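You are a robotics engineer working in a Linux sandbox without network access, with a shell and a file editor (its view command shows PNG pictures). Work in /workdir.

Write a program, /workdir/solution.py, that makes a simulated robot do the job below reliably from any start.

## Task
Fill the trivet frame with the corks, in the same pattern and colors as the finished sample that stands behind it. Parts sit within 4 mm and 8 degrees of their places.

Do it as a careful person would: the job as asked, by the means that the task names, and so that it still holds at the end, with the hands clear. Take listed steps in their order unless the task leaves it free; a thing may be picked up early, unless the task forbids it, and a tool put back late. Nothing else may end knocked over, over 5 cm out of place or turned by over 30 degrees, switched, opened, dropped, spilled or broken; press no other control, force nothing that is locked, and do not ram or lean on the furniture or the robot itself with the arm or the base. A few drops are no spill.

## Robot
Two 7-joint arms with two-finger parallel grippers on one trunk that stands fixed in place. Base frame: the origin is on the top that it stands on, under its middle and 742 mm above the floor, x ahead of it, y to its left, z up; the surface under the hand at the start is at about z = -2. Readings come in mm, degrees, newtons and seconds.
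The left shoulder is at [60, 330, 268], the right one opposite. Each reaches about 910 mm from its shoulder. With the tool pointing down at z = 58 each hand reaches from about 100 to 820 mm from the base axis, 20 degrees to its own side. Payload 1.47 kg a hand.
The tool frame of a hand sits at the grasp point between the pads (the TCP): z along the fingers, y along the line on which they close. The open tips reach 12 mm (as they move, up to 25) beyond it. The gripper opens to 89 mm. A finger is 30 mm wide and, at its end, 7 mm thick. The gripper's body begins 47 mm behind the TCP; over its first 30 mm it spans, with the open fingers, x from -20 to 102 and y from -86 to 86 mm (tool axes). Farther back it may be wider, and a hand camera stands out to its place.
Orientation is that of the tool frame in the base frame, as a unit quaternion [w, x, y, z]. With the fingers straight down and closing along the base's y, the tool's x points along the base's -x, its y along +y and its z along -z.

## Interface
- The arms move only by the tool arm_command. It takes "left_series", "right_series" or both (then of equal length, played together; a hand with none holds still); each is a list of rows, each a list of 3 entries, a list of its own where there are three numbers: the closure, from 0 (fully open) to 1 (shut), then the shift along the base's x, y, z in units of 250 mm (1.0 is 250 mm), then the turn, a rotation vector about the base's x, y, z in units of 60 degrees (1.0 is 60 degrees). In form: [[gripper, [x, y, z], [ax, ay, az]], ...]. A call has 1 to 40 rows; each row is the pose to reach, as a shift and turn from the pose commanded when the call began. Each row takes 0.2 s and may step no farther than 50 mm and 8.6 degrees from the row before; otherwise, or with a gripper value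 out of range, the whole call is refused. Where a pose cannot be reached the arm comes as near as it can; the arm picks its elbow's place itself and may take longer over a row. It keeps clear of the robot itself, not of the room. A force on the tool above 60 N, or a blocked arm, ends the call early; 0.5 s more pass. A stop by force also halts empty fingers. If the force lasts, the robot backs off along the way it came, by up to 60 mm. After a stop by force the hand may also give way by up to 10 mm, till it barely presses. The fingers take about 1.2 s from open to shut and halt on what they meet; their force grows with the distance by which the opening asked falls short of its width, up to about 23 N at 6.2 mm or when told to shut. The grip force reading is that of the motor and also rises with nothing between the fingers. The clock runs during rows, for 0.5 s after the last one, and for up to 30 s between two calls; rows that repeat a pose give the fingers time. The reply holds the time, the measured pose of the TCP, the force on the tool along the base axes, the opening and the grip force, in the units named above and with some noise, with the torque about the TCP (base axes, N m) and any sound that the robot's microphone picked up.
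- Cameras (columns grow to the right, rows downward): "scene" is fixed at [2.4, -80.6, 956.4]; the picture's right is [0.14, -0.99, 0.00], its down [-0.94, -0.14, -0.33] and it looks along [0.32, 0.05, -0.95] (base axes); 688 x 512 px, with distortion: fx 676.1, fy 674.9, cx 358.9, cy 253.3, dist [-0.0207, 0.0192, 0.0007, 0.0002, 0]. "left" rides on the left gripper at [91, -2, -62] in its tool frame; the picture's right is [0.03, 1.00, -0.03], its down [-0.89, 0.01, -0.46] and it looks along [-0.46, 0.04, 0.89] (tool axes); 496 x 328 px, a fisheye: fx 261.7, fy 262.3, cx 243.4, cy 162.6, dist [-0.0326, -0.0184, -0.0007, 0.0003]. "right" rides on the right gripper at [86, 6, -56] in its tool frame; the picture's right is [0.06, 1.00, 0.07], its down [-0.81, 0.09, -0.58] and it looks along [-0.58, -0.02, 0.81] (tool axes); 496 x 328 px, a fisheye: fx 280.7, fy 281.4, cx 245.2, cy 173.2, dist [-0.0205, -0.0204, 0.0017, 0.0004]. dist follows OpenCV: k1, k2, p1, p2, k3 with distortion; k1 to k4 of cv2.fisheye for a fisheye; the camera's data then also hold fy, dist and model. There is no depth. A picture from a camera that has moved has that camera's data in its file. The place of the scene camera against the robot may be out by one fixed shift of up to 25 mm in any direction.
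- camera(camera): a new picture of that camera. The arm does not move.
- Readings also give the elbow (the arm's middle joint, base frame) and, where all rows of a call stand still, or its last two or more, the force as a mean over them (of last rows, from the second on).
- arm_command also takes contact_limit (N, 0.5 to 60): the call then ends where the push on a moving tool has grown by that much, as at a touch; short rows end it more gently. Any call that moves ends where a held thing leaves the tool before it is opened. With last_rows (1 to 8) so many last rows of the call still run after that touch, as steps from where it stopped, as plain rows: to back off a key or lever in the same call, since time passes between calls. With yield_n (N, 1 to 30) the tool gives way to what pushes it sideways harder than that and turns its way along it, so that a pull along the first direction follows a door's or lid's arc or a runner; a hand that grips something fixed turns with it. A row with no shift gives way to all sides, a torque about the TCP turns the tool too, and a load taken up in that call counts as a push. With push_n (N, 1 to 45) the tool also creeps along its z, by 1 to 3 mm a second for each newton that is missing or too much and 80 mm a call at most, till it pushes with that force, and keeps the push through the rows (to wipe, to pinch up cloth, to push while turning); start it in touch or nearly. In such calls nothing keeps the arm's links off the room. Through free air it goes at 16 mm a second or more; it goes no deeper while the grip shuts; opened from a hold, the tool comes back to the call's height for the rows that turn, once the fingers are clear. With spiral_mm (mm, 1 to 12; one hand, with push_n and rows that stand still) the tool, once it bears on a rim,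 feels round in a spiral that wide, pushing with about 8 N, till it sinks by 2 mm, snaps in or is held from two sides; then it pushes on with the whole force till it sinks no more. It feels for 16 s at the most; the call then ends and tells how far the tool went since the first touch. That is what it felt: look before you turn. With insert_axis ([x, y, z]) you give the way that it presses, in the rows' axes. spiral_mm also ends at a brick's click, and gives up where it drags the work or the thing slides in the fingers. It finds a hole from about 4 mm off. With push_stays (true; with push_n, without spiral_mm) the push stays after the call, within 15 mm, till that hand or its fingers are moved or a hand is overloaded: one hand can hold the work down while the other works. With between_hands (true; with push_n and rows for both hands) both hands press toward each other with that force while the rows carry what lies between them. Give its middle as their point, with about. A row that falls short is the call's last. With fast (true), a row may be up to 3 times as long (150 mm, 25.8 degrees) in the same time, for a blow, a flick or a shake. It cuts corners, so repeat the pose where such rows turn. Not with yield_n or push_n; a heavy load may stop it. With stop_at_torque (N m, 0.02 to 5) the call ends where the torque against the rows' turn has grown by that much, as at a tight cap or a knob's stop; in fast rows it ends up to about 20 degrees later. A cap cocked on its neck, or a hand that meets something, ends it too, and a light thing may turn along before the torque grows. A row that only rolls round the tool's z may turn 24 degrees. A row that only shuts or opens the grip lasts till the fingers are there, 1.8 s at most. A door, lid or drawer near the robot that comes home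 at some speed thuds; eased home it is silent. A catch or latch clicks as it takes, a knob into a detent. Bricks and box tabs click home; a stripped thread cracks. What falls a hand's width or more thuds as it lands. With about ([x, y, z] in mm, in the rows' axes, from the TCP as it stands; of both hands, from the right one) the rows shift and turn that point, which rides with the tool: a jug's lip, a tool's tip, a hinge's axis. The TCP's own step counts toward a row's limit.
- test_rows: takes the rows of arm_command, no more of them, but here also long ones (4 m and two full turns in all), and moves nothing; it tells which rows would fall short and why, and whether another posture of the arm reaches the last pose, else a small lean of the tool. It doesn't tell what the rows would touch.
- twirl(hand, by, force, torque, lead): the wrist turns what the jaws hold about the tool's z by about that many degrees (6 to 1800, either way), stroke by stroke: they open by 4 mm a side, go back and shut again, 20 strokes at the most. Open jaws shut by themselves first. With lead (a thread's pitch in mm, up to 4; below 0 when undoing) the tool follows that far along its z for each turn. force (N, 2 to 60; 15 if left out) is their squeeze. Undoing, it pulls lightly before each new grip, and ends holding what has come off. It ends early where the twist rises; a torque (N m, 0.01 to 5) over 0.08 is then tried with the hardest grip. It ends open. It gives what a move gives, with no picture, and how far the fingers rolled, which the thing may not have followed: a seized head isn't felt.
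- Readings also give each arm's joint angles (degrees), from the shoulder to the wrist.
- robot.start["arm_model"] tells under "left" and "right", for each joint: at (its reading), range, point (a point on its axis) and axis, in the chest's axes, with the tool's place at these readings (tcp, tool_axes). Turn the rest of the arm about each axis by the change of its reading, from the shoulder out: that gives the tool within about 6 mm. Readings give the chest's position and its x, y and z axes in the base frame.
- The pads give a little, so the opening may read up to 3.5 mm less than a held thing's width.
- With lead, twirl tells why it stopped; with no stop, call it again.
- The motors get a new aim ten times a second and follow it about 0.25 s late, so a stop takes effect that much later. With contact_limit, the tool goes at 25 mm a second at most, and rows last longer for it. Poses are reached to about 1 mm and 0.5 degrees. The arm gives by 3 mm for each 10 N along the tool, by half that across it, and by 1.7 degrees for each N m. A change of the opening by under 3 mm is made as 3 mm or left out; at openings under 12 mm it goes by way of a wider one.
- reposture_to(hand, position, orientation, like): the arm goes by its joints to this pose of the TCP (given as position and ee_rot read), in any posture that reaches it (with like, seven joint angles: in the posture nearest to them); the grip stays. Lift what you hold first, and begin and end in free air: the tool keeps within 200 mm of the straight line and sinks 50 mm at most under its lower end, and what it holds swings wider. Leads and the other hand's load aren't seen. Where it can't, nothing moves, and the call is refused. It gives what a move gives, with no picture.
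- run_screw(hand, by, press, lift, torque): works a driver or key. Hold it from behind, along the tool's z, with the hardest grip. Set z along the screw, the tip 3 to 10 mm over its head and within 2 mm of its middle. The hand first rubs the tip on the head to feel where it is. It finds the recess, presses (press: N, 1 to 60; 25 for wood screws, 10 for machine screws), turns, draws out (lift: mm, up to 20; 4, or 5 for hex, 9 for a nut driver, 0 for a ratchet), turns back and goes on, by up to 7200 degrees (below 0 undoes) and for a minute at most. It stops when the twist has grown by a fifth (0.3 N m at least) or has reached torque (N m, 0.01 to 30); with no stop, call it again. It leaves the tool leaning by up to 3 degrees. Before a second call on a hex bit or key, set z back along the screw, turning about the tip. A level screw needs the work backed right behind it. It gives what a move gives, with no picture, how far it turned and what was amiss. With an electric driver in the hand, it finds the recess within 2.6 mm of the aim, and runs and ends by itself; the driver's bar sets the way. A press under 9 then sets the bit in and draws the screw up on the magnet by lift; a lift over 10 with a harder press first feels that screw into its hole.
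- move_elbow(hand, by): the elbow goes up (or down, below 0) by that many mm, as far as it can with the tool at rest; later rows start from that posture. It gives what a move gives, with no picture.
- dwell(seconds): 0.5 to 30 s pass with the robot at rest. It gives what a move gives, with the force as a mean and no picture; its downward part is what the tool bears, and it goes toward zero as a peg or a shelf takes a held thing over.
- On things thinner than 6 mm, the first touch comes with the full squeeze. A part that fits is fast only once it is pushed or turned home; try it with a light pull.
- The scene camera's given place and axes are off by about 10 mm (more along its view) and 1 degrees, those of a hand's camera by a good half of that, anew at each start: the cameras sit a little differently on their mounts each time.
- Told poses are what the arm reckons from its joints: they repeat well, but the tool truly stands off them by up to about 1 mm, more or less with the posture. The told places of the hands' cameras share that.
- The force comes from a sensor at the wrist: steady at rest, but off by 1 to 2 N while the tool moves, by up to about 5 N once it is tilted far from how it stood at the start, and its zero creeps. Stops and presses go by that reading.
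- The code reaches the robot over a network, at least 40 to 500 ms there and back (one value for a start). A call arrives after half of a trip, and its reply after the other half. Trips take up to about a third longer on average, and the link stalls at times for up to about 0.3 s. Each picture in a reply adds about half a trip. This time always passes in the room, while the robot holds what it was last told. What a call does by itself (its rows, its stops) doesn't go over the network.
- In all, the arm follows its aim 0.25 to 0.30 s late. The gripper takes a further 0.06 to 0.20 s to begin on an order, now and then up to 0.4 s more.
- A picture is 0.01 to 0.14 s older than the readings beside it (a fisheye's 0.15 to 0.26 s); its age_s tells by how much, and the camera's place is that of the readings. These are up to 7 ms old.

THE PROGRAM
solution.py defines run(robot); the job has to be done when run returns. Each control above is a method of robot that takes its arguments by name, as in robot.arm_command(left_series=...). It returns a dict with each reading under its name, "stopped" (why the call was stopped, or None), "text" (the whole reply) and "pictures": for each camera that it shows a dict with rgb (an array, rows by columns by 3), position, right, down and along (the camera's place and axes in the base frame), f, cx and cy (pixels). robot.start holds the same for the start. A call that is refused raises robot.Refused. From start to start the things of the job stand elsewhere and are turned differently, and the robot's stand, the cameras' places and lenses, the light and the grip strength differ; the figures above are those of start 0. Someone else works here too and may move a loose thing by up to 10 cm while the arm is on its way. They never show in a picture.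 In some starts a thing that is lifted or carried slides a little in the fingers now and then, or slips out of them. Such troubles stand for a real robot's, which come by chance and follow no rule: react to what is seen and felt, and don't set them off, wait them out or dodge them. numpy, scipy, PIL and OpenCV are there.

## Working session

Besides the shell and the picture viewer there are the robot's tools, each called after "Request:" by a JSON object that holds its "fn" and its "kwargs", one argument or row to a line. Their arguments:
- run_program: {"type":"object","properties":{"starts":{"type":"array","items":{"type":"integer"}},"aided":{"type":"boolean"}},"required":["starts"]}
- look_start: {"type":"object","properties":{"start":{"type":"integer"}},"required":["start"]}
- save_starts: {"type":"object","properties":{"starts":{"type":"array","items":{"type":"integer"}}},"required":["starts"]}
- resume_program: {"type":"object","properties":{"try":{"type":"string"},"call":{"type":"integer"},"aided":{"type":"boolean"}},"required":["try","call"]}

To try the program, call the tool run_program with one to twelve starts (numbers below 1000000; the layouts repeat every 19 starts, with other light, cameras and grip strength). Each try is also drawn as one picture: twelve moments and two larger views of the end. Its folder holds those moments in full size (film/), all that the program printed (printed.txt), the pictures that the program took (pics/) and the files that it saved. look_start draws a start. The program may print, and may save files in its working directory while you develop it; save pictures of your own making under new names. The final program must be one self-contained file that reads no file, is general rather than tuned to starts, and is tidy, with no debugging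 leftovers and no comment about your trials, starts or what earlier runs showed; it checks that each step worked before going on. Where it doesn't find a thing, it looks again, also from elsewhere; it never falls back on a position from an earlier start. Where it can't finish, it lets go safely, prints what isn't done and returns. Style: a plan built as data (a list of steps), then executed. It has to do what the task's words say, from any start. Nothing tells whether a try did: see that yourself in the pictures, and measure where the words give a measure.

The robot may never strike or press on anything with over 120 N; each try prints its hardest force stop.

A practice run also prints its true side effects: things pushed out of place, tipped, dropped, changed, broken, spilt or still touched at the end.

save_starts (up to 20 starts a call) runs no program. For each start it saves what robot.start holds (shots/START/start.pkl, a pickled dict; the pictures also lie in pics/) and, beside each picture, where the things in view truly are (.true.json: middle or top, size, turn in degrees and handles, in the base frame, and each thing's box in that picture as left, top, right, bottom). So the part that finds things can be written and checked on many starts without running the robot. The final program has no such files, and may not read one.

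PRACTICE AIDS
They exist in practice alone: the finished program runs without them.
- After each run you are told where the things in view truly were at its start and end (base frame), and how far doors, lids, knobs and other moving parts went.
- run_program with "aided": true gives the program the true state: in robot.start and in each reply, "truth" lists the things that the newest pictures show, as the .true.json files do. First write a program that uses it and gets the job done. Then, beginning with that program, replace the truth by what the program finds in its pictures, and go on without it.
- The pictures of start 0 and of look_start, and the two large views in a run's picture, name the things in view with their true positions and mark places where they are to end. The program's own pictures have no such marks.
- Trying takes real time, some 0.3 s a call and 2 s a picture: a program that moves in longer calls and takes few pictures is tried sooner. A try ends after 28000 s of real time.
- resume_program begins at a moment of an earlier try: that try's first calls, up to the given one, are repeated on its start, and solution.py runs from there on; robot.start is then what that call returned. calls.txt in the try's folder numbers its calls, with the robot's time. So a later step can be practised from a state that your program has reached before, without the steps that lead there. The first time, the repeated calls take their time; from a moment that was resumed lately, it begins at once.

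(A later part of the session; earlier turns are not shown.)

```bash
cd /workdir && cat dev/src/a_base.py dev/src/b_arm.py
```

```text
"""Fill the trivet frame with corks in the pattern of the finished sample.

Lengths are in mm and angles in degrees, in the robot's base frame unless said otherwise.
Each cork is pinched by the upper part of its flat ends, so that the fingers stay above the
cell's walls while it is lowered between them.
"""
import itertools
import time
from collections import Counter, namedtuple
from contextlib import contextmanager
from dataclasses import dataclass, replace
from functools import cached_property, lru_cache

import cv2
import numpy as np
from scipy import ndimage
from scipy.optimize import least_squares
from scipy.spatial.distance import cdist
from scipy.spatial.transform import Rotation

# Proportions of the kit; their common scale is measured on the frame.
CORK_LENGTH, CORK_RADIUS, RING_OFFSET = 45.0, 11.0, 16.8
CELL, PITCH, FRAME_HALF = 46.3, 49.3, 84.45
FLOOR_HEIGHT, DIVIDER_HEIGHT, RIM_HEIGHT = 12.3, 9.0, 12.2
INNER_HALF = PITCH + CELL / 2
CELLS = list(itertools.product((-1, 0, 1), repeat=2))

X, Y, Z = np.eye(3)
FLAT = X + Y
Pose = namedtuple("Pose", "position rotation")


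class Setback(Exception):
    """A move or a look did not give what was expected; another way may still work."""


# ---------------------------------------------------------------- geometry

def turn(vector):
    """The rotation matrix of a rotation vector."""
    return cv2.Rodrigues(np.radians(np.asarray(vector, float)))[0]


def turn_between(start, end):
    return Rotation.from_matrix(end @ start.T).as_rotvec(degrees=True)


def unit(vectors):
    return vectors / (np.linalg.norm(vectors, axis=-1, keepdims=True) + 1e-12)


def distance(a, b):
    return float(np.linalg.norm(a - b))


def heading(vector):
    return float(np.degrees(np.arctan2(vector[1], vector[0])))


def angle_between(axis, other):
    """The angle between two lines."""
    return float(np.degrees(np.arccos(min(1.0, abs(axis @ other)))))


def wrap(angle, period=360.0):
    return (angle + period / 2) % period - period / 2


def lattice(xs, ys, zs=0.0):
    """All points with these coordinates, indexed by x, y and (if there are several) z."""
    points = np.stack(np.meshgrid(xs, ys, zs, indexing="ij"), axis=-1).astype(float)
    return points[:, :, 0] if np.isscalar(zs) else points


def pointing_down(yaw, lean=0.0):
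    """Fingers down with the camera on the side of yaw, then leant about the closing line."""
    return turn(yaw * Z) @ np.diag([1.0, -1.0, -1.0]) @ turn(lean * Y)


def placed(pose, points):
    return np.asarray(points, float) @ pose.rotation.T + pose.position


def seen_from(pose, points):
    return (points - pose.position) @ pose.rotation


def shifted(pose, shift):
    return Pose(pose.position + shift, pose.rotation)


def backed(pose, by):
    return shifted(pose, -by * pose.rotation[:, 2])


def raised(pose, height):
    return shifted(pose, max(0.0, height - pose.position[2]) * Z)


def apart(a, b):
    """How unlike two poses are, a degree counting as a millimetre."""
    return distance(a.position, b.position) + float(np.linalg.norm(turn_between(a.rotation, b.rotation)))


def line(start, end, step=30.0):
    """The poses on the straight way from start (left out) to end."""
    shift, spin = end.position - start.position, turn_between(start.rotation, end.rotation)
    count = int(np.ceil(max(np.linalg.norm(shift) / step, np.linalg.norm(spin) / 8.0, 1.0)))
    return [Pose(start.position + part * shift, turn(part * spin) @ start.rotation)
            for part in np.arange(1, count + 1) / count]


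def straightened(path):
    """A path with the same turns, along the straight line between its ends."""
    positions = np.linspace(path[0].position, path[-1].position, len(path))
    return [Pose(position, pose.rotation) for position, pose in zip(positions, path)]


def robust_fit(misses, start, stiffness, spread, rounds=3):
    """Gauss-Newton that discounts misses beyond spread; stiffness ties each value to zero."""
    values = np.array(start, float)
    for _ in range(rounds):
        miss = misses(values)
        slope = np.array([misses(values + 0.01 * step) - miss for step in np.eye(len(values))]) / 0.01
        weighted = slope / (1 + (miss / spread) ** 2)
        values -= np.linalg.solve(weighted @ slope.T + np.diag(stiffness), weighted @ miss + stiffness * values)
    return values


# ---------------------------------------------------------------- arms

FULL_OPENING = 88.8
FINGER_PARTS = [(15, 7, 0), (9, 12, 7), (10, 24, 36)]  # half width, thickness, distance from the tip
LOWEST_ELBOW = 375.0
FARTHEST_BACK, FARTHEST_OUT = -45.0, 105.0  # of the upper arm and the elbow: walls may stand close by
EASY_JOINTS = np.array([[-155, -38, -90, 35, -40, 14, -160], [155, 111, 90, 173, 40, 158, 160]])
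DIRECTIONS = np.array([turn(yaw * Z) @ X for yaw in range(0, 360, 15)])


def tip_reach(opening):
    """How far the fingertips stand beyond the TCP; they swing on an arc."""
    return float(np.interp(opening, [0, 22, 44, 60, 75, 89], [24.3, 25.0, 23.7, 21.1, 17.2, 12.3]))


def hand_outline(opening):
    """Points on the knuckles, body, camera and wrist, in the tool frame."""
    half = opening / 2
    side = [(0, half + 22, -20), (0, 86, -55), (38, 50, -65), (-38, 50, -65),
            (75, 20, -60), (102, 20, -47), (125, 20, -78), (40, 40, -250), (-40, 40, -250)]
    return np.vstack([side, np.multiply(side, (1, -1, 1))])


def finger_clearance(pose, narrow, wide, points):
    """How far these points stay from the fingers while they move between two openings."""
    local = seen_from(pose, points)
    across, along, beyond = np.abs(local[:, 0]), np.abs(local[:, 1]), local[:, 2] - tip_reach(narrow)
    gaps = [np.max([across - width, narrow / 2 - along, along - wide / 2 - thickness, beyond + start], axis=0)
            for width, thickness, start in FINGER_PARTS]
    return float(np.min(gaps, initial=20.0))


class Arm:
    """One arm: its kinematics, the pose last asked of it and its latest readings."""

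    def __init__(self, robot, side, fence):
        self.robot, self.side, self.fence = robot, side, fence
        model, chest = robot.start["arm_model"][side], np.array(robot.start["chest position"])
        self.model_joints, self.limits = np.array(model["at"]), np.array(model["range"])
        self.limits[1, 0] = FARTHEST_BACK
        self.pivots, self.axes = np.array(model["point"]) + chest, np.array(model["axis"])
        self.model_pose = Pose(np.array(model["tcp"]) + chest, np.array(model["tool_axes"]).T)
        self.shoulder = self.pivots[0]
        self.mount, self.gains = np.zeros(6), np.ones(3)
        self.opening = FULL_OPENING
        self.read(robot.start)
        self.aim = self.pose

    def read(self, reply):
        rotation = Rotation.from_quat(reply[f"{self.side}_ee_rot"], scalar_first=True).as_matrix()
        self.pose = Pose(np.array(reply[f"{self.side}_position"]), rotation)
        self.joints = np.array(reply[f"{self.side}_joint angles"])
        self.width = reply[f"{self.side}_width"]

    def forward(self, joints):
        """The tool's pose, its Jacobian and the elbow's place at these joint angles."""
        rotation, shift, pivots, axes = np.eye(3), np.zeros(3), [], []
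        for pivot, axis, angle in zip(self.pivots, self.axes, joints - self.model_joints):
            pivots.append(rotation @ pivot + shift)
            axes.append(rotation @ axis)
            rotation = rotation @ turn(axis * angle)
            shift = pivots[-1] - rotation @ pivot
        pose = Pose(rotation @ self.model_pose.position + shift, rotation @ self.model_pose.rotation)
        axes = np.array(axes)
        jacobian = np.hstack([np.radians(np.cross(axes, pose.position - pivots)), 4 * axes]).T
        return pose, jacobian, pivots[3]

    def miss(self, joints, goal):
        pose = self.forward(joints)[0]
        return np.r_[pose.position - goal.position, 4 * turn_between(goal.rotation, pose.rotation)]

    def elbow_room(self, joints):
        """How much farther the elbow may go down or outward."""
        pose, _, elbow = self.forward(joints)
        free = np.max([DIRECTIONS @ self.shoulder + FARTHEST_OUT, DIRECTIONS @ pose.position, self.fence + 30], axis=0)
        outward = DIRECTIONS[:, 1] * np.sign(self.shoulder[1]) > 0.8
        return min(elbow[2] - LOWEST_ELBOW, *(free - DIRECTIONS @ elbow)[outward])

    def posture(self, goal, slack=0.0):
        """Elbow-up joint angles for a pose, no more than slack outside their easy ranges, or None."""
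        sense, bearing = np.sign(self.axes[0, 2]), heading(goal.position - self.shoulder)
        roll = sense * wrap(bearing - heading(goal.rotation[:, 0]))
        natural = np.array([sense * bearing, -10, 0, 140, 0, 40, roll])
        pull = np.array([6, 2, 20, 2, 10, 2, 10]) * 1e-3
        low, high = EASY_JOINTS + np.outer((-slack, slack), (1, 1, 1, 1, 1, 1, 0))
        joints = least_squares(lambda q: np.r_[self.miss(q, goal), pull * (q - natural)],
                               np.clip(natural, low + 1, high - 1),
                               lambda q: np.vstack([self.forward(q)[1], np.diag(pull)]),
                               bounds=(low, high), max_nfev=40, ftol=1e-3).x
        reached = np.linalg.norm(self.miss(joints, goal)) < 1 + slack
        twisted = abs(joints[2]) > max(20, 4 * abs(joints[1])) + 10 * slack
        return joints if reached and not twisted and self.elbow_room(joints) > -5 * slack else None

    def follow(self, joints, path):
        """The joint angles after following a path with the least joint motion, or None at a limit."""
        def room(joints):
            return min(self.elbow_room(joints) + 20, *(4 * (joints - self.limits.T) * [[1], [-1]] - 8).ravel())

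        least = min(0.0, room(joints) - 2)
        for goal in path:
            for _ in range(3):
                jacobian, miss = self.forward(joints)[1], self.miss(joints, goal)
                step = -np.linalg.pinv(jacobian) @ miss
                if abs(joints[6] + step[6]) > max(abs(joints[6]), self.limits[6, 1] - 15):
                    step = np.r_[-np.linalg.pinv(jacobian[:, :6]) @ miss, 0.0]
                joints = joints + step
            if room(joints) < least or np.linalg.norm(self.miss(joints, goal)) > 1:
                return None
        return joints

    def arc(self, first, last):
        """The poses that the tool passes when the joints go evenly from one posture to another."""
        parts = np.linspace(0, 1, 3 + int(np.max(np.abs(last - first) / (3, 3, 7, 3, 7, 7, 7))))[1:-1]
        return [self.forward(first + (last - first) * part)[0] for part in parts]

    def can_go(self, start, end):
        joints = self.posture(start)
        return joints is not None and self.follow(joints, line(start, end)) is not None

    def command(self, path, **options):
        """Send one call's rows; tells why it was stopped, if it was."""
        closure = float(np.clip(1 - self.opening / FULL_OPENING, 0, 1))
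        rows = [[closure, ((pose.position - self.aim.position) / 250).tolist(),
                 (turn_between(self.aim.rotation, pose.rotation) / 60).tolist()] for pose in path]
        return self.call(self.robot.arm_command, **{f"{self.side}_series": rows}, **options)

    def call(self, control, **arguments):
        try:
            reply = control(**arguments)
        except self.robot.Refused as refusal:
            raise Setback(f"the {self.side} arm: {refusal}") from refusal
        self.read(reply)
        return reply["stopped"]

    def play(self, path, guard=None):
        """Follow a path row by row. True if it ran to its end, False if it was stopped."""
        while path:
            part = list(itertools.takewhile(
                lambda pose: np.linalg.norm(turn_between(self.aim.rotation, pose.rotation)) < 160, path[:40]))
            stopped = self.command(part, **({"contact_limit": guard} if guard else {}))
            way, path, self.aim = [self.aim] + part, path[len(part):], part[-1]
            if stopped:
                passed = [pose for a, b in zip(way, way[1:]) for pose in [a] + line(a, b, 0.2)]
                self.aim = min(passed, key=lambda pose: distance(pose.position, self.pose.position))
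                if "measured" in stopped or not self.is_at_aim():
                    self.aim = self.pose
                return False
            if not self.is_at_aim():
                self.aim = self.pose
                raise Setback(f"the {self.side} arm fell short of its aim")
        return True

    def is_at_aim(self):
        return (distance(self.aim.position, self.pose.position) < 3
                and np.linalg.norm(turn_between(self.aim.rotation, self.pose.rotation)) < 2)

    def move(self, goal, step=20.0, guard=None):
        """Go straight to a pose; with guard, stop at a touch of that force."""
        if self.follow(self.joints, line(self.aim, goal)) is None:
            raise Setback(f"the {self.side} arm cannot go straight there")
        return self.play(line(self.aim, goal, step), guard)

    def wipe(self, goal, force):
        """Go slowly to a pose while pressing on what lies under the fingertips, then come off it."""
        self.command([self.aim] * 3 + line(self.aim, goal, 1.5), push_n=force)
        self.command(line(self.aim, backed(self.aim, 15), 5.0))
        self.aim = self.pose

    def swing(self, goal, joints):
        """Go to a pose by the joints, ending in this posture."""
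        orientation = Rotation.from_matrix(goal.rotation).as_quat(scalar_first=True)
        self.call(self.robot.reposture_to, hand=self.side, position=goal.position.tolist(),
                  orientation=orientation.tolist(), like=joints.tolist())
        self.aim = goal
        if not self.is_at_aim():
            self.aim = self.pose
        return self.aim is goal

    def set_fingers(self, opening):
        if opening != self.opening:
            self.opening = opening
            self.play([self.aim])

    def look(self):
        """A picture from the hand's camera, taken once the arm has come to rest."""
        time.sleep(0.3)
        picture = self.robot.camera(camera=self.side)["pictures"][self.side]
        return View(picture, self.mount, self.pose, self.width, self.gains)
```

```bash
cd /workdir && cat dev/src/g_cell.py dev/src/h_look.py
```

```text
# ---------------------------------------------------------------- moving about the table

PARK_HEIGHT = 520.0
TALLEST_THING = 325.0
OVER_THE_KIT = 37.0
LEEWAY = 70.0  # how far a hand may stick out over unknown ground
RISES = (0, 20, 45, 80, 130, 200, 280)
MAST = [(45 * X, 55, 115), (0 * X, 60, 900)]  # its bracket and its pole: foot, radius and height
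WORKSPACE = lattice([150, 460], [-350, 350])


def extent(points):
    """How far these points reach in each of the level directions."""
    return np.max(points.reshape(-1, 3) @ DIRECTIONS.T, axis=0, initial=-np.inf)


class Bench:
    """What is known of the table, and how the arms get about over it."""

    def __init__(self, robot):
        self.fence = np.full(len(DIRECTIONS), -1000.0)  # encloses the ground on which nothing tall stands
        self.room = extent(WORKSPACE)  # encloses the ground on which no wall stands
        self.arms = [Arm(robot, side, self.fence) for side in ("left", "right")]
        self.out = list(self.arms)
        self.frame = self.sample = self.grip = None
        self.table, self.surveys = 0.0, 0
        self.slots, self.filled, self.tries = [], set(), Counter()
        self.loose, self.vacated, self.failures = [], [], []

    @contextmanager
    def attempt(self, pose):
        """Remember the pose if what is done there fails, so that another is preferred next time."""
        try:
            yield
        except Setback:
            self.failures.append(pose)
            raise

    def failures_near(self, place):
        return sum(distance(pose.position[:2], place[:2]) < 20 for pose in self.failures)

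    def open_slots(self):
        return [slot for slot in self.slots if slot not in self.filled]

    def strays(self):
        """The corks that lie in or on the frame without being in a slot, the highest first."""
        return sorted((cork for cork in self.loose if self.frame.covers(cork.position)),
                      key=lambda cork: -cork.position[2])

    def make_room(self, points):
        self.room = np.maximum(self.room, extent(points))

    def fence_in(self, points):
        np.maximum(self.fence, extent(points), out=self.fence)
        self.make_room(points)

    def beyond_fence(self, place):
        return max(0.0, np.max(extent(place) - self.fence))

    def search_range(self):
        """How far beyond the fence corks are looked for; each new survey reaches farther."""
        return 160.0 + 100 * min(self.surveys, 4)

    def arms_for(self, place):
        """The arms, first the one that has this place most nearly at an easy distance."""
        return sorted(self.arms, key=lambda arm: abs(distance(place[:2], arm.shoulder[:2]) - 350) - 150 * (arm in self.out))

    def obstacles(self, near, but=None):
        """Points on the corks and on the frame around a place."""
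        corks = [cork for cork in [*self.loose, *map(self.frame.cork_in, self.filled)]
                 if cork is not but and distance(cork.position, near) < 80]
        ground = near + lattice(np.arange(-45, 45, 1.5), np.arange(-45, 45, 1.5)).reshape(-1, 3)
        ground[:, 2] = self.frame.top(ground)
        return np.vstack([ground[ground[:, 2] > self.frame.position[2]], *[cork.surface() for cork in corks]])

    def skyline(self, points):
        """The height of the tall things under these points."""
        top = np.full(points.shape[:-1], self.table + OVER_THE_KIT)
        for foot, radius, height in MAST + [(arm.shoulder, 70, 350) for arm in self.arms]:
            top[np.linalg.norm((points - foot)[..., :2], axis=-1) < radius] = height
        if self.sample:
            return np.maximum(top, self.sample.top(points, 12.0))
        if self.frame:
            return np.maximum(top, np.where(points[..., 0] > self.frame.position[0] + 130, 200.0, top))
        return top

    def body_headroom(self, pose, opening):
        points = placed(pose, hand_outline(opening))
        return float(np.min(points[:, 2] - self.skyline(points)))

    def headroom(self, pose, opening):
        """How far the hand, with its cork if it holds one, stays over everything below it."""
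        reach = tip_reach(opening) + 18.0 * bool(self.grip)
        tips = placed(pose, lattice([-15, 15], [-opening / 2 - 7, opening / 2 + 7], reach))
        highest = max([cork.position[2] + 15 for cork in self.loose], default=self.table)
        return min(self.body_headroom(pose, opening), np.min(tips[..., 2] - np.maximum(self.skyline(tips), highest)))

    def overhang(self, pose, opening):
        """For each direction, how far the hand sticks out to where something may stand in its way."""
        points = placed(pose, np.vstack([hand_outline(opening), tip_reach(opening) * Z]))
        low = points[points[:, 2] < self.table + TALLEST_THING]
        return np.maximum(extent(low) - self.fence, extent(points) - self.room)

    def exposure(self, pose, opening):
        return np.max(self.overhang(pose, opening))

    def way_out(self, pose, opening, height, leeway):
        """The poses from this one up to a height and, if the hand is exposed there, inward."""
        way = [pose]
        if height > pose.position[2] + 0.01:
            way += line(pose, raised(pose, height), 20.0)
        while self.frame and len(way) < 40 and self.exposure(way[-1], opening) > leeway:
            way.append(shifted(way[-1], -15 * DIRECTIONS[np.argmax(self.overhang(way[-1], opening))]))
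        return way

    def lift_clear(self, arm):
        """Raise a hand from where it starts to over everything on the table."""
        arm.play(line(arm.aim, raised(arm.aim, TALLEST_THING + 45)))

    def park(self, arm):
        """Fold an arm up, high over its own side."""
        if arm not in self.out:
            return
        side = np.sign(arm.shoulder[1])
        aside = max(side * arm.shoulder[1], side * self.frame.position[1] + 200 if self.frame else 0)
        goal = Pose(np.array([arm.shoulder[0] + 260, side * aside, PARK_HEIGHT]), pointing_down(0.0))
        self.go(arm, goal)
        self.out.remove(arm)

    def travel(self, arm, goal):
        """Take a hand to a pose, with the other arm out of its way."""
        for other in self.arms:
            if other is not arm:
                self.park(other)
        self.out = [arm]
        self.go(arm, goal)

    def go(self, arm, goal):
        """Go to a pose, if need be after first straightening the arm out higher up."""
        if not (self.try_going(arm, goal) or self.try_going(arm, raised(arm.aim, 250.0)) and self.try_going(arm, goal)):
            raise Setback(f"the {arm.side} arm has no clear way there")

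    def try_going(self, arm, goal):
        """Take a clear way to a pose, if there is one: low over known ground, else high and by feel."""
        ends, opening = (arm.aim, goal), arm.opening
        needed = min(12.0, *[self.headroom(pose, opening) for pose in ends]) - 3
        guard = 4.5 if self.exposure(goal, opening) > LEEWAY else None

        def clear(path, allowed=np.inf):
            return all(self.headroom(pose, opening) >= needed and self.exposure(pose, opening) <= allowed
                       for pose in path)

        def require(arrived):
            if not arrived:
                raise Setback(f"the {arm.side} arm was stopped on its way")
            return True

        straight = line(*ends, 20.0)
        if len(straight) <= 2 and clear(straight) and arm.follow(arm.joints, straight) is not None:
            return require(arm.play(straight, guard))
        far_out = max(self.exposure(pose, opening) for pose in ends) > 2.5 * LEEWAY
        routes = [(rise, LEEWAY) for rise in sorted(RISES, reverse=bool(far_out))]
        for rise, leeway in routes + [(rise, 1.5 * LEEWAY) for rise in reversed(RISES)]:
            height = min(pose.position[2] for pose in ends) + rise
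            up, down = self.way_out(arm.aim, opening, height, leeway), self.way_out(goal, opening, height, leeway)[::-1]
            start, end, up, down = up[-1], down[0], up[1:], down[1:]
            first, last = arm.follow(arm.joints, up), arm.posture(end, slack=3.0)
            if first is None or last is None or arm.follow(last, down) is None or not clear([*up, end, *down]):
                continue
            allowed = max(leeway, self.exposure(start, opening)) + 15
            curved = [start, *arm.arc(first, last), end]
            for way in (curved, straightened(curved)) if self.grip or not clear(curved, allowed) else ():
                path = up + [pose for a, b in zip(way, way[1:]) for pose in line(a, b, 30.0)]
                reached = arm.follow(arm.joints, path) if clear(way, allowed) else None
                if reached is not None and np.abs(reached - last).max() < 25:
                    return require(arm.play(path) and arm.play(down, guard))
            if clear(curved, allowed):
                return require(arm.play(up) and arm.swing(end, last) and arm.play(down, guard))
        return False

    def look_at(self, arm, target, yaws, gap):
        """A picture of target from gap away, with the camera on the side of one of the yaws; or None."""
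        sideways = unit(np.cross(Z, target - arm.shoulder))
        for yaw, lean in itertools.product(yaws, (0, 10, 20, 30, -15, -30, 40)):
            pose = backed(Pose(target, turn(lean * sideways) @ pointing_down(yaw)), gap)
            safe = self.headroom(pose, arm.opening) > 12 and self.exposure(pose, arm.opening) <= LEEWAY
            if safe and arm.posture(pose) is not None:
                try:
                    self.travel(arm, pose)
                except Setback as setback:
                    print(setback)
                    return None
                return arm.look()
        return None


# ---------------------------------------------------------------- finding things

OVERVIEW_GAP = 350.0
VIEWPOINTS = [(170, 340, 400), (80, 380, 330), (240, 300, 360)]  # beside the frame, x looking out, x looking in
ANY_SCALE = np.arange(0.76, 1.25, 0.04)
SUPPORTED = 0.64

Patch = namedtuple("Patch", "position rotation length width fullness")


def best_frame(view, guesses, filled=(), corks=()):
    """The best supported fit to these guesses, or None."""
    fits = [fit_frame(view, guess, filled, corks) for guess in guesses]
    return max((fit for fit in fits if fit.support > SUPPORTED), key=lambda fit: fit.support, default=None)


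def adopt_frame(bench, frame):
    bench.frame = replace(frame, rotation=turn(frame.yaw * Z))
    bench.fence_in(frame.at(lattice([-FRAME_HALF, FRAME_HALF], [-FRAME_HALF, FRAME_HALF])))
    bench.make_room(lattice([150, 460], frame.position[1] + np.array([-220, 220])))


def find_frame(bench):
    """Look down from high up, from one place after the other, until the empty frame shows."""
    for x, y, yaw in [(400, 60, 0), (400, -100, 0), (330, 200, 0), (350, 0, 180), (400, 250, 180), (400, -250, 180)]:
        target = np.array([x, y, 0.0])
        view = bench.look_at(bench.arms_for(target)[0], target, [yaw], OVERVIEW_GAP)
        frame = view and best_frame(view, spot_frame(view, target + FLOOR_HEIGHT * Z, 280, ANY_SCALE))
        if frame:
            return adopt_frame(bench, frame)
    raise Setback("the frame was not found")


def calibrate(bench, arm):
    """Find how a hand's camera sits, by looking at the frame from all sides and then feeling its rim."""
    for _ in range(4):
        arm.set_fingers(FULL_OPENING)
        views, sightings = [], []
        for roll, gap in [(-120, 150), (-120, 80), (0, 150), (0, 90), (120, 80), (120, 150)]:
            middle = bench.frame.position
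            view = bench.look_at(arm, middle, heading(middle - arm.shoulder) + roll + np.array([0, 30, -30]), gap)
            seen = view and best_frame(view, spot_frame(view, middle, 110, ANY_SCALE))
            if seen:
                views.append(view)
                sightings.append(fit_frame(view, turned_like(seen, bench.frame.yaw), stiffness=np.zeros(6)))
                if distance(seen.position[:2], middle[:2]) > 40:
                    adopt_frame(bench, sightings[-1])
                    views, sightings = views[-1:], sightings[-1:]
        if len(views) >= 4:
            mount, frame, disagreement = solve_mount(views, sightings, bench.table)
            if disagreement < 2.0 and feel_height(bench, arm, mount, frame):
                balance_colours(arm, views, sightings)
                return face_long_rails(bench, views, sightings)
        print(f"the {arm.side} camera's sightings of the frame disagree; looking again")
    raise Setback(f"the {arm.side} camera could not be calibrated")


def feel_height(bench, arm, mount, frame):
    """Settle the one thing that looking leaves open, the camera's height, by a light touch of the rim."""
    adopt_frame(bench, frame)
    arm.set_fingers(CORK_LENGTH * frame.scale)
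    touches = [Pose(frame.at((FRAME_HALF - 6) * out + RIM_HEIGHT * Z) + tip_reach(arm.opening) * Z,
                    pointing_down(heading(frame.rotation @ -out))) for out in (X, Y, -X, -Y)]
    touches = [pose for pose in touches
               if bench.body_headroom(pose, arm.opening) > 10 and arm.can_go(backed(pose, 60), pose)]
    touch = min(touches, key=lambda pose: apart(pose, arm.aim), default=None)
    if touch is None:
        return False
    bench.travel(arm, backed(touch, 60))
    if not arm.move(backed(touch, 25), guard=3.5) or arm.move(backed(touch, -25), 1.3, guard=2.0):
        return False
    error = touch.position[2] - arm.pose.position[2]
    arm.move(backed(arm.aim, 60))
    view = arm.look()
    mount = mount - np.r_[error * Z @ view.camera.rotation, 0, 0, 0]
    frame = replace(frame, position=frame.position - error * Z)
    seen = best_frame(View(view.picture, mount, view.tool, view.opening), [frame])
    if not seen or distance(seen.position, frame.position) > 5:
        return False
    arm.mount, bench.table = mount, frame.table
    adopt_frame(bench, frame)
    return True


def balance_colours(arm, views, sightings):
    """Take out a camera's colour cast, going by the table round the frame."""
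    around = (FRAME_HALF + 22) * DIRECTIONS / np.abs(DIRECTIONS).max(1, keepdims=True)
    colours = np.vstack([view.colours(frame.at(around))[view.shows(frame.at(around))]
                         for view, frame in zip(views, sightings)])
    table = np.mean(colours[warmth(colours) <= np.median(warmth(colours))], axis=0)
    arm.gains = arm.gains * np.clip(TABLE_TINT * table.mean() / table, 0.88, 1.12)


def face_long_rails(bench, views, sightings):
    """Describe the frame with its long rails along y, as those of the sample are."""
    evidence = [value for view, frame in zip(views, sightings) for value in long_rail_evidence(view, frame)]
    if abs(sum(evidence)) > 0.02 * len(evidence):
        yaw = wrap(bench.frame.yaw + 90 * (sum(evidence) > 0), 180)
    else:
        yaw = 0.0
    adopt_frame(bench, turned_like(bench.frame, yaw))


def sight_frame(bench, view, held=()):
    """Bring the frame's place up to date from a picture. False if it does not show there."""
    guess = replace(bench.frame, position=bench.frame.position + (bench.table - bench.frame.table) * Z)
    corks = [*bench.loose, *held]
    frame = fit_frame(view, guess, bench.filled, corks, stiffness=(2, 2, 5, 100, 100, 2))
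    if frame.support < 0.47 or apart(frame, guess) > 4:
        spots = spot_frame(view, guess.position, 130, [guess.scale], guess.yaw, bench.filled)
        frame = best_frame(view, [frame] + spots, bench.filled, corks)
    if frame is None or abs(frame.table - bench.table) > 0.025 * distance(view.camera.position, frame.position):
        return False
    adopt_frame(bench, frame)
    return True


def read_pattern(bench):
    """Read the colours and directions off the sample and lay out the frame's slots after them."""
    for aside, arm in itertools.product((0, 120, -120), bench.arms_for(bench.frame.position)):
        guess = bench.frame.position + (260, aside, 0)
        for short in (140, 120, 90):
            view = bench.look_at(arm, guess * FLAT + (-short, 0, bench.table), [180, 160, 200], OVERVIEW_GAP)
            found = view and read_sample(view, bench.frame)
            if found and found.pattern:
                bench.sample = found
                bench.make_room(found.position)
                bench.slots = [Slot(cell, half, *kind) for cell, kind in found.pattern.items() for half in (-1, 1)]
                return
            guess = found.position if found else guess
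    raise Setback("the sample's pattern could not be read")


def note_corks(bench, view, expected=()):
    """Bring the corks beside the frame up to date; those that should show but do not become less likely."""
    def wanted(places):
        near = np.max(places @ DIRECTIONS.T - bench.fence, axis=-1) < bench.search_range()
        return near & ~bench.frame.covers(places) & ~bench.sample.hides(places, view.camera.position)

    def credible(cork):
        height, astray = cork.position[2] - bench.table, bench.beyond_fence(cork.position)
        on_board = height > 14 and astray < 10
        plain_to_see = blending(view, cork) < 0.6 and (astray < 30 or cork.likeness >= CERTAIN)
        convincing = on_board or plain_to_see or stands_out(view, cork) or cork.likeness > 7.2
        return wanted(cork.position) and height > 3 and convincing

    found = find_corks(view, bench.table + 16 * bench.frame.scale, bench.frame.scale, wanted)
    for cork in found:
        if cork.likeness < CERTAIN and stands_out(view, cork):
            cork.likeness = min(cork.likeness + 2.0, CERTAIN)
    found = distinct(filter(credible, found + [fit_cork([view], cork) for cork in expected]), [view])
    older = [cork for cork in bench.loose if cork not in expected]
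    for cork in older:
        sight = view.camera.position - cork.position
        in_sight = np.linalg.norm(sight) < min(260, 1.4 * sight[2]) and view.shows(cork.surface(), found).all()
        cork.likeness = min(cork.likeness, CERTAIN) - 0.7 * bool(in_sight and wanted(cork.position))
    bench.loose = distinct(found + older, [view])


def flat_patches(bench, views):
    """The broad and the small patches of what lies flat and has the kit's colours, those near the frame first."""
    step = 5.0
    ground = lattice(np.arange(-40, 800, step), bench.frame.position[1] + np.arange(-620, 620, step), bench.table + 10)

    def patches(mask):
        labels, count = ndimage.label(mask)
        for label in range(1, count + 1):
            points = ground[labels == label]
            middle, sides, yaw = cv2.minAreaRect(points[:, :2].astype(np.float32))
            length, width = max(sides) + step, min(sides) + step
            if length < 380:
                yield Patch(np.append(middle, points[0, 2]), turn((yaw + 90 * (sides[1] > sides[0])) * Z),
                            length, width, len(points) * step ** 2 / (length * width))

    shown = np.array([view.shows(ground) & ~bench.sample.hides(ground, view.camera.position) for view in views])
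    coloured = np.array([kit_coloured(view.colours(ground)) for view in views]) & shown
    flat = (coloured.sum(0) > 0.7 * shown.sum(0)) & ~bench.frame.covers(ground, 12)
    broad = ndimage.binary_opening(ndimage.binary_fill_holes(flat), cv2.getStructuringElement(cv2.MORPH_ELLIPSE, (13, 13)))
    small = ndimage.binary_opening(flat & ~ndimage.binary_dilation(broad, iterations=3))
    return [sorted(patches(mask), key=lambda patch: distance(patch.position, bench.frame.position))
            for mask in (broad, small)]


def corks_missing(bench):
    """Whether the open slots need more corks of a colour than are known for certain to lie about."""
    needed = Counter(slot.stained for slot in bench.open_slots())
    return bool(needed - Counter(cork.stained for cork in bench.loose if cork.likeness >= CERTAIN))


def survey(bench):
    """Find the loose corks: first from high up, then close by over everything flat that may hold some."""
    views, (aside, near, far) = [], VIEWPOINTS[bench.surveys % len(VIEWPOINTS)]
    bench.surveys += 1
    for arm in bench.arms_for(bench.frame.position):
        arm.set_fingers(FULL_OPENING)
        y = bench.frame.position[1] + aside * np.sign(arm.shoulder[1])
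        for x, yaws in [(near, [180, 160, 200]), (far, [0])]:
            views += filter(None, [bench.look_at(arm, np.array([x, y, bench.table]), yaws, OVERVIEW_GAP)])
    if not views:
        raise Setback("neither hand could be brought over the table")
    broad, small = flat_patches(bench, views)
    boards = [patch for patch in broad if patch.width > 120 and patch.fullness > 0.8
              and distance(patch.position, bench.frame.position) < 450][:2]
    for board in boards:
        bench.fence_in(placed(board, lattice([-0.5, 0.5], [-0.5, 0.5]) * (board.length, board.width, 0)))
    for view in views:
        note_corks(bench, view)
    debug("boards", len(views), [(p.position, round(p.length), round(p.width), round(p.fullness, 2)) for p in boards], len(small))
    for board in boards:
        count = int(board.length / 100) + 1
        for place in (np.arange(count) + 0.5) / count - 0.5:
            look_closely(bench, placed(board, place * board.length * X), heading(board.rotation[:, 0]) + 180 * (place > 0))
    for patch in small + broad:
        if corks_missing(bench) and bench.beyond_fence(patch.position) < bench.search_range() - 60:
            look_closely(bench, patch.position, heading(bench.frame.position - patch.position))
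    debug("corks", Counter((c.stained, c.likeness >= CERTAIN) for c in bench.loose))


def look_closely(bench, target, yaw):
    """Note the corks at a place, seen from over it or, where that is not safe, from nearer the frame."""
    arm = min(bench.arms, key=lambda arm: distance(arm.shoulder, target))
    inward = unit((bench.frame.position - target) * FLAT)
    for short, gap in [(0, 125), (0, 200), (60, 160), (120, 200), (180, 220)]:
        yaws = heading(inward) + np.array([0, 40, -40]) if short else yaw + np.array([0, 180, 90, -90])
        view = bench.look_at(arm, target + short * inward, yaws, gap)
        if view:
            return note_corks(bench, view)


def lies_in(bench, cork, slot):
    """Whether a cork lies flat in a slot and leaves room for its partner."""
    meant = bench.frame.cork_in(slot)
    outward = slot.half * bench.frame.rotation @ (X if slot.along_y else Y)
    along, out, up = np.array([meant.axis, outward, Z]) @ (cork.position - meant.position)
    return (cork.stained == slot.stained and angle_between(cork.axis, meant.axis) < 6
            and abs(along) < 2.5 and -2.2 < out < 3.5 and abs(up) < 3.4)


def view_frame(bench):
    """Two pictures of the whole frame from opposite sides, which also bring its place up to date."""
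    for gap, swing in [(135, 0), (135, 40), (OVERVIEW_GAP, 0), (135, -40), (160, 20)]:
        middle, views, places = bench.frame.position, [], []
        arm = bench.arms_for(middle)[0]
        arm.set_fingers(FULL_OPENING)
        yaws = heading(middle - arm.shoulder) + swing + np.array([-80, 80])
        for yaw in sorted(yaws, key=lambda yaw: abs(wrap(yaw - heading(arm.aim.rotation[:, 0])))):
            view = bench.look_at(arm, middle + 12 * turn(yaw * Z) @ X, yaw + np.array([0, 25, -25]), gap)
            if view and sight_frame(bench, view):
                views.append(view)
                places.append(bench.frame.position)
        if len(views) == 2 and gap < OVERVIEW_GAP and distance(*places) < 3 and distance(places[0], middle) < 30:
            adopt_frame(bench, replace(bench.frame, position=np.mean(places, axis=0)))
            return views
    raise Setback("the frame does not show")


def corks_in_frame(bench, views):
    """The corks in and on the frame; the higher one lies, the less is hidden and the better it has to show."""
    frame = bench.frame
    guesses = [cork for view in views for height in (14, 28)
               for cork in distinct(find_corks(view, frame.at(height * Z)[2], frame.scale, frame.covers), [view])]
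    trials = [(views, frame.cork_in(slot)) for slot in bench.slots]
    for guess in [*map(frame.cork_in, bench.slots), *guesses]:
        showing = [view for view in views if view.shows(guess.surface()).mean() > 0.8] or views
        if guess in guesses or showing != views:
            trials.append((showing, guess))
    found = []
    for showing, guess in trials:
        cork = fit_cork(showing, guess, (2.0, 2.0, 4.0, 6.0, 7.0))
        if cork.likeness > 3.0 and any(lies_in(bench, cork, slot) for slot in bench.slots):
            cork.likeness = max(cork.likeness + 1.2, LIKELY + 0.3)
        else:
            cork.likeness -= abs(cork.position[2] - frame.at(CORK_RADIUS * Z)[2]) / 20 + 1.5 * (len(showing) == 1)
        if frame.covers(cork.position) and cork.position[2] > frame.at(7 * Z)[2]:
            found.append(cork)
    return distinct(found, views)


def inspect(bench):
    """See which slots hold their corks; whatever else lies in or on the frame counts as loose."""
    views = view_frame(bench)
    found = corks_in_frame(bench, views)
    bench.filled = {slot for slot in bench.slots if any(lies_in(bench, cork, slot) for cork in found)}
    bench.loose = [cork for cork in bench.loose if not bench.frame.covers(cork.position)]
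    for view in views if bench.open_slots() else ():
        note_corks(bench, view)
    bench.loose += [cork for cork in found if not any(lies_in(bench, cork, slot) for slot in bench.filled)]
    debug("inspect", len(bench.filled), "weakest", np.array([c.likeness for c in found[-3:]]), "strays", [(seen_from(bench.frame, c.position), c.axis @ bench.frame.rotation, round(c.likeness, 1)) for c in bench.strays()], round(bench.frame.support, 2))
```

```bash
cd /workdir && cat dev/src/i_hand.py
```

```text
# ---------------------------------------------------------------- handling corks

GRIP_DEPTH = 7.0
HOVER = 52.0
LEANS = (0, 10, -10, 20, -20, 30, -30, 40, -40)
HIGHEST_FALL = 7.0
DETOUR = 9.0  # the cost of laying a cork aside to take it anew

Grip = namedtuple("Grip", "arm cork pose width opening by_ends")


def hand_rotation(closing_line, lean):
    """Fingers as nearly down as they can be while closing along this line, then leant about it."""
    camera_side = unit(np.cross(Z, closing_line))
    return np.array([camera_side, closing_line, np.cross(camera_side, closing_line)]).T @ turn(lean * Y)


def awkwardness(bench, arm, pose, opening):
    """A cost for working in this pose: leaning, sticking out, being far from the last pose or having failed."""
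    if bench.body_headroom(pose, opening) < 3:
        return np.inf
    lean = angle_between(pose.rotation[:, 2], Z)
    roll = abs(wrap(heading(pose.position - arm.shoulder) - heading(pose.rotation[:, 0])))
    failed = 1.5 * bench.failures_near(pose.position) + sum(4.0 * (apart(pose, other) < 12) for other in bench.failures)
    crowding = max(220 - distance(pose.position[:2], other.shoulder[:2]) for other in bench.arms if other is not arm)
    overhang = bench.overhang(pose, opening)
    excess = np.maximum(0.0, [overhang.max() - 45, np.maximum(overhang - 100, 0).mean(), roll - 140, crowding])
    return lean / 8 + np.sum(excess / (8, 1.5, 20, 12)) + apart(pose, arm.aim) / 200 + failed


def grips(bench, arm, cork, by_ends):
    """The ways in which the fingers get at a cork, by its ends or its sides, each with a cost."""
    upright = abs(cork.axis[2]) > 0.7
    if by_ends and upright:
        return
    level = unit(cork.axis * (1, 1, abs(cork.axis[2]) > 0.07))
    lines = [level] if by_ends else DIRECTIONS[:12:2] if upright else [unit(np.cross(Z, level))]
    width = (CORK_LENGTH if by_ends else 2 * CORK_RADIUS) * cork.scale
    depth = tip_reach(width) + (CORK_RADIUS * cork.scale - GRIP_DEPTH if by_ends else -3.0)
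    obstacles = bench.obstacles(cork.position, but=cork)
    for closing_line, sense, lean in itertools.product(lines, (1, -1), LEANS[-4:] if upright else LEANS):
        rotation = hand_rotation(sense * closing_line, lean)
        centred = Pose(cork.position - depth * rotation[:, 2], rotation)
        cost = awkwardness(bench, arm, centred, width + 12)
        for shift, spare in itertools.product((0, 5, -5), (12, 6)) if cost < np.inf else ():
            pose = shifted(centred, shift * rotation[:, 0])
            lowest = placed(pose, lattice([-15, 15], [0], tip_reach(width)))[..., 2].min()
            room = min(finger_clearance(pose, width, width + spare, obstacles),
                       lowest - cork.position[2] + CORK_RADIUS * cork.scale)
            if room > 0.5:
                yield (cost + abs(shift) / 4 + (12 - spare) / 4 + max(0.0, 3 - room),
                       Grip(arm, cork, pose, width, width + spare, by_ends))


def best_grip(options):
    """The cheapest of these grips that the arm can reach, or None."""
    for _, grip in sorted(options, key=lambda option: option[0]):
        if grip.arm.can_go(backed(grip.pose, HOVER), grip.pose):
            return grip
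    return None


def best_pose(arm, options):
    """Of these pairs of a cost and a pose, the cheapest pose to which the arm can come down, or None."""
    for cost, pose in sorted(options, key=lambda option: option[0]):
        if cost < np.inf and arm.can_go(shifted(pose, 45 * Z), pose):
            return pose
    return None


def review_grip(bench, planned):
    """From right over a cork, see exactly how it lies now and suit the grip to that."""
    note_corks(bench, planned.arm.look(), [planned.cork])
    corks = [cork for cork in bench.loose if cork.likeness > CERTAIN and cork.stained == planned.cork.stained
             and distance(cork.position, planned.cork.position) < 15]
    return best_grip((cost, grip) for cork in corks for cost, grip in grips(bench, planned.arm, cork, planned.by_ends)
                     if apart(grip.pose, planned.pose) < 35)


def pick(bench, planned):
    """Take a cork up. False, with nothing touched, if it does not lie as expected."""
    arm = planned.arm
    with bench.attempt(planned.pose):
        arm.set_fingers(planned.opening)
        bench.travel(arm, backed(planned.pose, HOVER))
        grip = planned if planned.cork in bench.strays() else review_grip(bench, planned)
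        if grip is None:
            debug("not as expected", planned.cork.position, round(planned.cork.likeness, 1))
            bench.failures.append(planned.pose)
            return False
        debug("pick", arm.side, grip.cork.position, round(grip.cork.likeness, 1), "z", grip.pose.rotation[:, 2], grip.by_ends, seen_from(grip.pose, grip.cork.position), round(grip.opening))
        arm.set_fingers(grip.opening)
        if not (arm.move(backed(grip.pose, 22), guard=4.5) and arm.move(grip.pose, 2.0, guard=2.5)):
            raise Setback("the fingers met something on their way down")
        arm.set_fingers(grip.width - 8)
        if abs(arm.width - grip.width) > 3.5:
            arm.set_fingers(grip.opening)
            raise Setback("the fingers did not close on the cork as expected")
    bench.grip = grip
    bench.loose.remove(grip.cork)
    on_board = 15 < grip.cork.position[2] - bench.table < 24 and not bench.frame.covers(grip.cork.position, 30)
    if on_board and grip.by_ends and abs(grip.cork.axis[2]) < 0.07:
        bench.vacated.append(grip.cork)
        bench.fence_in(grip.cork.surface(10.0))
    if not arm.play(line(arm.aim, shifted(grip.pose, 14 * Z), 7.0) + line(shifted(grip.pose, 14 * Z), backed(grip.pose, 36), 9.0)):
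        raise Setback("the cork did not come up")
    return True


def release_pose(bench, arm, slot, held):
    """The best pose for letting go, into a slot, a cork held at this place in the tool frame; or None."""
    meant = bench.frame.cork_in(slot)
    length, obstacles = CORK_LENGTH * meant.scale, bench.obstacles(meant.position)
    options = []
    for sense, lean in itertools.product((1, -1), (0, 7, -7, 14, -14, 21, -21, 28, -28)):
        rotation = hand_rotation(sense * meant.axis, lean)
        for fall in np.arange(0.3, HIGHEST_FALL + max(0, tip_reach(length) + 4 - held[2]), 0.5):
            pose = Pose(meant.position + fall * Z - rotation @ held, rotation)
            if finger_clearance(pose, length - 2, length + 4, obstacles) > 0.5:
                options.append((fall + awkwardness(bench, arm, pose, length), pose))
                break
    return best_pose(arm, options)


def see_held(bench, view, held):
    """The cork between the fingers; it may have slid from held, its place in the tool frame."""
    guess = replace(bench.grip.cork, position=placed(view.tool, held), axis=view.tool.rotation[:, 1])
    fits = [fit_cork([view], guess, (1.0, slide, slide, 2.0, 2.0)) for slide in (2.0, 6.0)]
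    cork = max(fits, key=lambda fit: fit.likeness)
    if cork.likeness < LIKELY or not holding(bench):
        raise Setback("the cork does not show between the fingers")
    return cork


def holding(bench):
    return bench.grip is not None and bench.grip.arm.width > bench.grip.width - 4


def line_up(bench, slot, held, goal):
    """Bring the cork over its slot, as one picture of both shows them. Gives held and goal anew."""
    arm = bench.grip.arm
    for _ in range(4):
        bench.travel(arm, shifted(goal, 30 * Z))
        view = arm.look()
        cork = see_held(bench, view, held)
        if not sight_frame(bench, view, [cork]) and not bench.failures_near(goal.position):
            raise Setback("the frame does not show where it was")
        held, before = seen_from(view.tool, cork.position), goal
        goal = release_pose(bench, arm, slot, held)
        if goal is None:
            break
        debug("seat", slot[:2], "held", held, round(cork.likeness, 1), "frame", bench.frame.position, round(bench.frame.yaw, 1), round(bench.frame.support, 2), "off", seen_from(arm.pose, goal.position), "z", goal.rotation[:, 2])
        if apart(goal, before) < 15:
            return held, goal
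    raise Setback("the cork cannot be brought over its slot")


def seat(bench, slot, goal):
    """Lower the held cork into a slot, feeling lengthwise for the way in, and let it go."""
    arm, held = bench.grip.arm, seen_from(bench.grip.pose, bench.grip.cork.position)
    with bench.attempt(goal):
        for lengthwise in (0.0, 0.0, 1.2, -1.2, 0.0):
            held, goal = line_up(bench, slot, held, goal)
            seated = bench.frame.cork_in(slot).position[2]
            fall = placed(goal, held)[2] - seated
            arrived = lower(arm, shifted(goal, lengthwise * goal.rotation[:, 1]), max(16 - fall, 5))
            height = placed(arm.pose, held)[2] - seated
            debug("  down", arrived, "height", round(height, 1), "off", seen_from(arm.pose, goal.position))
            if not holding(bench):
                raise Setback("the cork slipped out")
            if arrived or height < 5.5 or (lengthwise and height > 15):
                break
        if height > 15:
            raise Setback("something is in the way over the slot")
    let_go(bench)


def lower(arm, goal, pause):
    """Go down to a pose until a touch; at the height pause over it, make up for the joints' slack."""
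    above = shifted(goal, pause * Z)
    if not arm.move(above, 4.0, guard=2.5):
        return False
    return arm.move(shifted(goal, (above.position - arm.pose.position) * FLAT), 1.5, guard=2.0)


def let_go(bench):
    arm = bench.grip.arm
    arm.set_fingers(bench.grip.width + 4)
    bench.grip = None
    arm.play(line(arm.aim, backed(arm.aim, 20), 4.0))
    arm.opening = FULL_OPENING
    arm.play(line(arm.aim, shifted(arm.aim, 30 * Z), 20.0))


def lay_aside(bench, for_arms=()):
    """Put the held cork down where another has lain, within reach of one of these arms if any are named."""
    grip, arm = bench.grip, bench.grip.arm
    held, held_axis = seen_from(grip.pose, grip.cork.position), grip.cork.axis @ grip.pose.rotation
    options = []
    for place in bench.vacated:
        if bench.frame.covers(place.position, 30) or any(distance(cork.position, place.position) < 40 for cork in bench.loose):
            continue
        regrips = (option for other in for_arms for option in grips(bench, other, place, True) if option[0] < DETOUR - 2)
        if for_arms and not best_grip(regrips):
            continue
        obstacles = bench.obstacles(place.position)
        closing_line = unit(place.axis * FLAT if grip.by_ends else np.cross(Z, place.axis))
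        for sense, lean in itertools.product((1, -1), LEANS):
            rotation = hand_rotation(sense * closing_line, lean)
            slope = abs(rotation[2] @ held_axis)
            pose = Pose(place.position + slope * CORK_LENGTH / 2 * Z - rotation @ held, rotation)
            if finger_clearance(pose, grip.width, grip.width + 4, obstacles) > 1:
                options.append((30 * slope + awkwardness(bench, arm, pose, grip.width), pose))
    pose = best_pose(arm, options)
    if pose is None:
        raise Setback("there is no place to lay the cork aside")
    with bench.attempt(pose):
        bench.travel(arm, shifted(pose, 35 * Z))
        lower(arm, pose, 8.0)
        if not holding(bench) or arm.pose.position[2] > pose.position[2] + 8:
            raise Setback("the cork could not be laid aside")
    let_go(bench)
    note_corks(bench, arm.look())


def roll(bench, cork, start, end):
    """Roll a cork under the flat of the fingertips; it goes half as far as they do."""
    opening = 12.0
    height = cork.position[2] + CORK_RADIUS * cork.scale + tip_reach(opening)
    poses = [Pose(start * FLAT + height * Z, hand_rotation(sense * unit(cork.axis * FLAT), 0)) for sense in (1, -1)]
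    for arm in bench.arms_for(start):
        pose = best_pose(arm, [(awkwardness(bench, arm, pose, opening), pose) for pose in poses])
        if pose is not None and arm.can_go(pose, shifted(pose, (end - start) * FLAT)):
            break
    else:
        raise Setback("neither arm can reach the cork to roll it")
    arm.set_fingers(opening)
    bench.travel(arm, backed(pose, 40))
    touched = not (arm.move(backed(pose, 12), guard=4.5) and arm.move(backed(pose, -4), 1.2, guard=2.0))
    debug("roll", arm.side, touched, seen_from(pose, arm.pose.position), end - start)
    if touched:
        arm.wipe(shifted(arm.aim, (end - start) * FLAT), 3.0)
    debug("  end", seen_from(pose, arm.pose.position))
    arm.move(backed(arm.aim, 35))
```

```bash
cd /workdir && cat dev/src/j_job.py
```

```text
# ---------------------------------------------------------------- the job

SPARE_ROUNDS, MOST_SURVEYS = 16, 9

Step = namedtuple("Step", "purpose action arguments tries", defaults=[(), 1])


def choose_cork(bench, stained, able):
    """The best grip on a loose cork of this colour; one by its ends and by an able arm is preferred."""
    def options(arm, by_ends):
        return [(cost + 4 * max(0.0, CERTAIN - cork.likeness) + DETOUR * (not by_ends or arm not in able), grip)
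                for cork in bench.loose if cork.stained == stained and distance(cork.position, arm.shoulder) < 760
                for cost, grip in grips(bench, arm, cork, by_ends)]

    direct = [option for arm in able for option in options(arm, True)]
    return (best_grip(option for option in direct if option[0] < DETOUR)
            or best_grip(direct + [option for arm in bench.arms for by_ends in (False, True)
                                   if not by_ends or arm not in able for option in options(arm, by_ends)]))


def fetch(bench, stained, able):
    """Have one of the able arms take a cork by its ends; one that cannot be taken so is first laid ready."""
    for _ in range(5):
        grip = choose_cork(bench, stained, able)
        if not grip and bench.surveys < MOST_SURVEYS:
            survey(bench)
            grip = choose_cork(bench, stained, able)
        if not grip:
            break
        if pick(bench, grip):
            if grip.by_ends and grip.arm in able:
                return
            lay_aside(bench, able)
    raise Setback("no fitting cork can be taken")


def fill(bench, slot):
    """Fetch a cork, lay it in a slot and see that it lies there."""
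    bench.tries[slot] += 1
    scale = bench.frame.scale
    held = (tip_reach(CORK_LENGTH * scale) + CORK_RADIUS * scale - GRIP_DEPTH) * Z
    able = [arm for arm in bench.arms if release_pose(bench, arm, slot, held)]
    if not able:
        raise Setback("neither arm can reach the slot")
    fetch(bench, slot.stained, able)
    grip = bench.grip
    goal = release_pose(bench, grip.arm, slot, seen_from(bench.grip.pose, bench.grip.cork.position))
    seat(bench, slot, goal or release_pose(bench, grip.arm, slot, held))
    view = grip.arm.look()
    sight_frame(bench, view, [bench.frame.cork_in(slot)])
    cork = fit_cork([view], bench.frame.cork_in(slot), (1.5, 2.0, 3.0, 4.0, 7.0))
    debug("  check", (cork.position - bench.frame.cork_in(slot).position) @ bench.frame.rotation, round(angle_between(cork.axis, bench.frame.cork_in(slot).axis), 1), round(cork.likeness, 1), round(bench.frame.support, 2))
    if cork.likeness < LIKELY or not lies_in(bench, cork, slot):
        raise Setback("the cork is not seen to lie in its slot")
    bench.filled.add(slot)


def put_right(bench, cork):
    """Roll a stray cork into its slot if it is nearly there; else take it out, or roll it to where that can be done."""
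    earlier = bench.failures_near(cork.position)
    bench.failures.append(Pose(cork.position, np.eye(3)))
    homes = [home.position for home in map(bench.frame.cork_in, bench.open_slots())
             if home.stained == cork.stained and angle_between(home.axis, cork.axis) < 22
             and distance(home.position, cork.position) < 14 and cork.position[2] < home.position[2] + 8]
    grip = best_grip(option for arm in bench.arms for by_ends in (True, False) for option in grips(bench, arm, cork, by_ends))
    if homes and earlier % 4 < 2:
        home = min(homes, key=lambda home: distance(home, cork.position))
        roll(bench, cork, 2 * cork.position - home, home)
    elif grip:
        pick(bench, grip)
        lay_aside(bench)
    else:
        way = min((bench.frame.at(PITCH * np.append(cell, 0)) * FLAT - cork.position * FLAT for cell in CELLS), key=np.linalg.norm)
        roll(bench, cork, cork.position, cork.position + 2 * np.clip(way, -CORK_RADIUS, CORK_RADIUS))


def free_hand(bench):
    """After a setback: come up from the work and put back whatever is still held."""
    for arm in bench.out:
        if bench.headroom(arm.aim, arm.opening) < 0:
            arm.play(line(arm.aim, backed(arm.aim, 40), 8.0))
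    if holding(bench):
        lay_aside(bench)
    bench.grip = None


def set_down(bench):
    """As a last resort, lower a held cork until it touches something and let it go there."""
    if holding(bench):
        arm = bench.grip.arm
        arm.move(shifted(arm.aim, (bench.table + 36 - arm.aim.position[2]) * Z), 3.0, guard=2.5)
        let_go(bench)
    bench.grip = None


def withdrawal(bench):
    return [Step(f"fold the {arm.side} arm away", Bench.park, (arm,), 3) for arm in bench.arms]


def preparation(bench):
    return [*[Step(f"lift the {arm.side} hand clear", Bench.lift_clear, (arm,), 2) for arm in bench.arms],
            *withdrawal(bench),
            Step("find the frame", find_frame, tries=2),
            *[Step(f"calibrate the {arm.side} camera", calibrate, (arm,), 2) for arm in bench.arms],
            Step("read the sample", read_pattern, tries=2),
            Step("find the corks", survey, tries=2)]


def remaining_work(bench):
    """The steps that are left, as far as is known: plain corks first, slots that gave trouble last."""
    def order(slot):
        middle = bench.frame.at(PITCH * np.append(slot.cell, 0))
        return bench.tries[slot] // 3, slot.stained, min(distance(middle, arm.shoulder) for arm in bench.arms), slot

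    if bench.strays() and bench.open_slots():
        return [Step("put a stray cork right", put_right, (bench.strays()[0],))]
    return [Step(f"fill {describe(slot)}", fill, (slot,)) for slot in sorted(bench.open_slots(), key=order)]


def describe(slot):
    return f"{'stained' if slot.stained else 'plain'} slot {'AB'[slot.half > 0]} of cell {slot.cell}"


RELEASE = [Step("free the hand", free_hand, tries=3)]
LAST_RESORT = [Step("set the cork down", set_down, tries=2)]
REVIEW = [Step("inspect the frame", inspect, tries=2)]


def execute(bench, plan):
    """Carry out the steps in order. False as soon as one has failed in all its tries."""
    for step in plan:
        print(step.purpose)
        for _ in range(step.tries):
            try:
                step.action(bench, *step.arguments)
                break
            except Setback as setback:
                print(f"  {setback}")
        else:
            return False
    return True


def run(robot):
    bench = Bench(robot)
    going = execute(bench, preparation(bench))
    most, spare = 0, SPARE_ROUNDS
    while going and spare and bench.open_slots():
        if not execute(bench, remaining_work(bench)) and not execute(bench, RELEASE):
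            execute(bench, LAST_RESORT)
        going = execute(bench, REVIEW)
        most, spare = max(most, len(bench.filled)), SPARE_ROUNDS if len(bench.filled) > most else spare - 1
    execute(bench, withdrawal(bench))
    if not bench.slots:
        print("Not done: no cork has been laid in the frame.")
    elif bench.open_slots():
        print("Not done:", ", ".join(map(describe, bench.open_slots())))
    else:
        print("Done: the frame is filled like the sample." if going else "Not done: the last inspection of the frame.")
```

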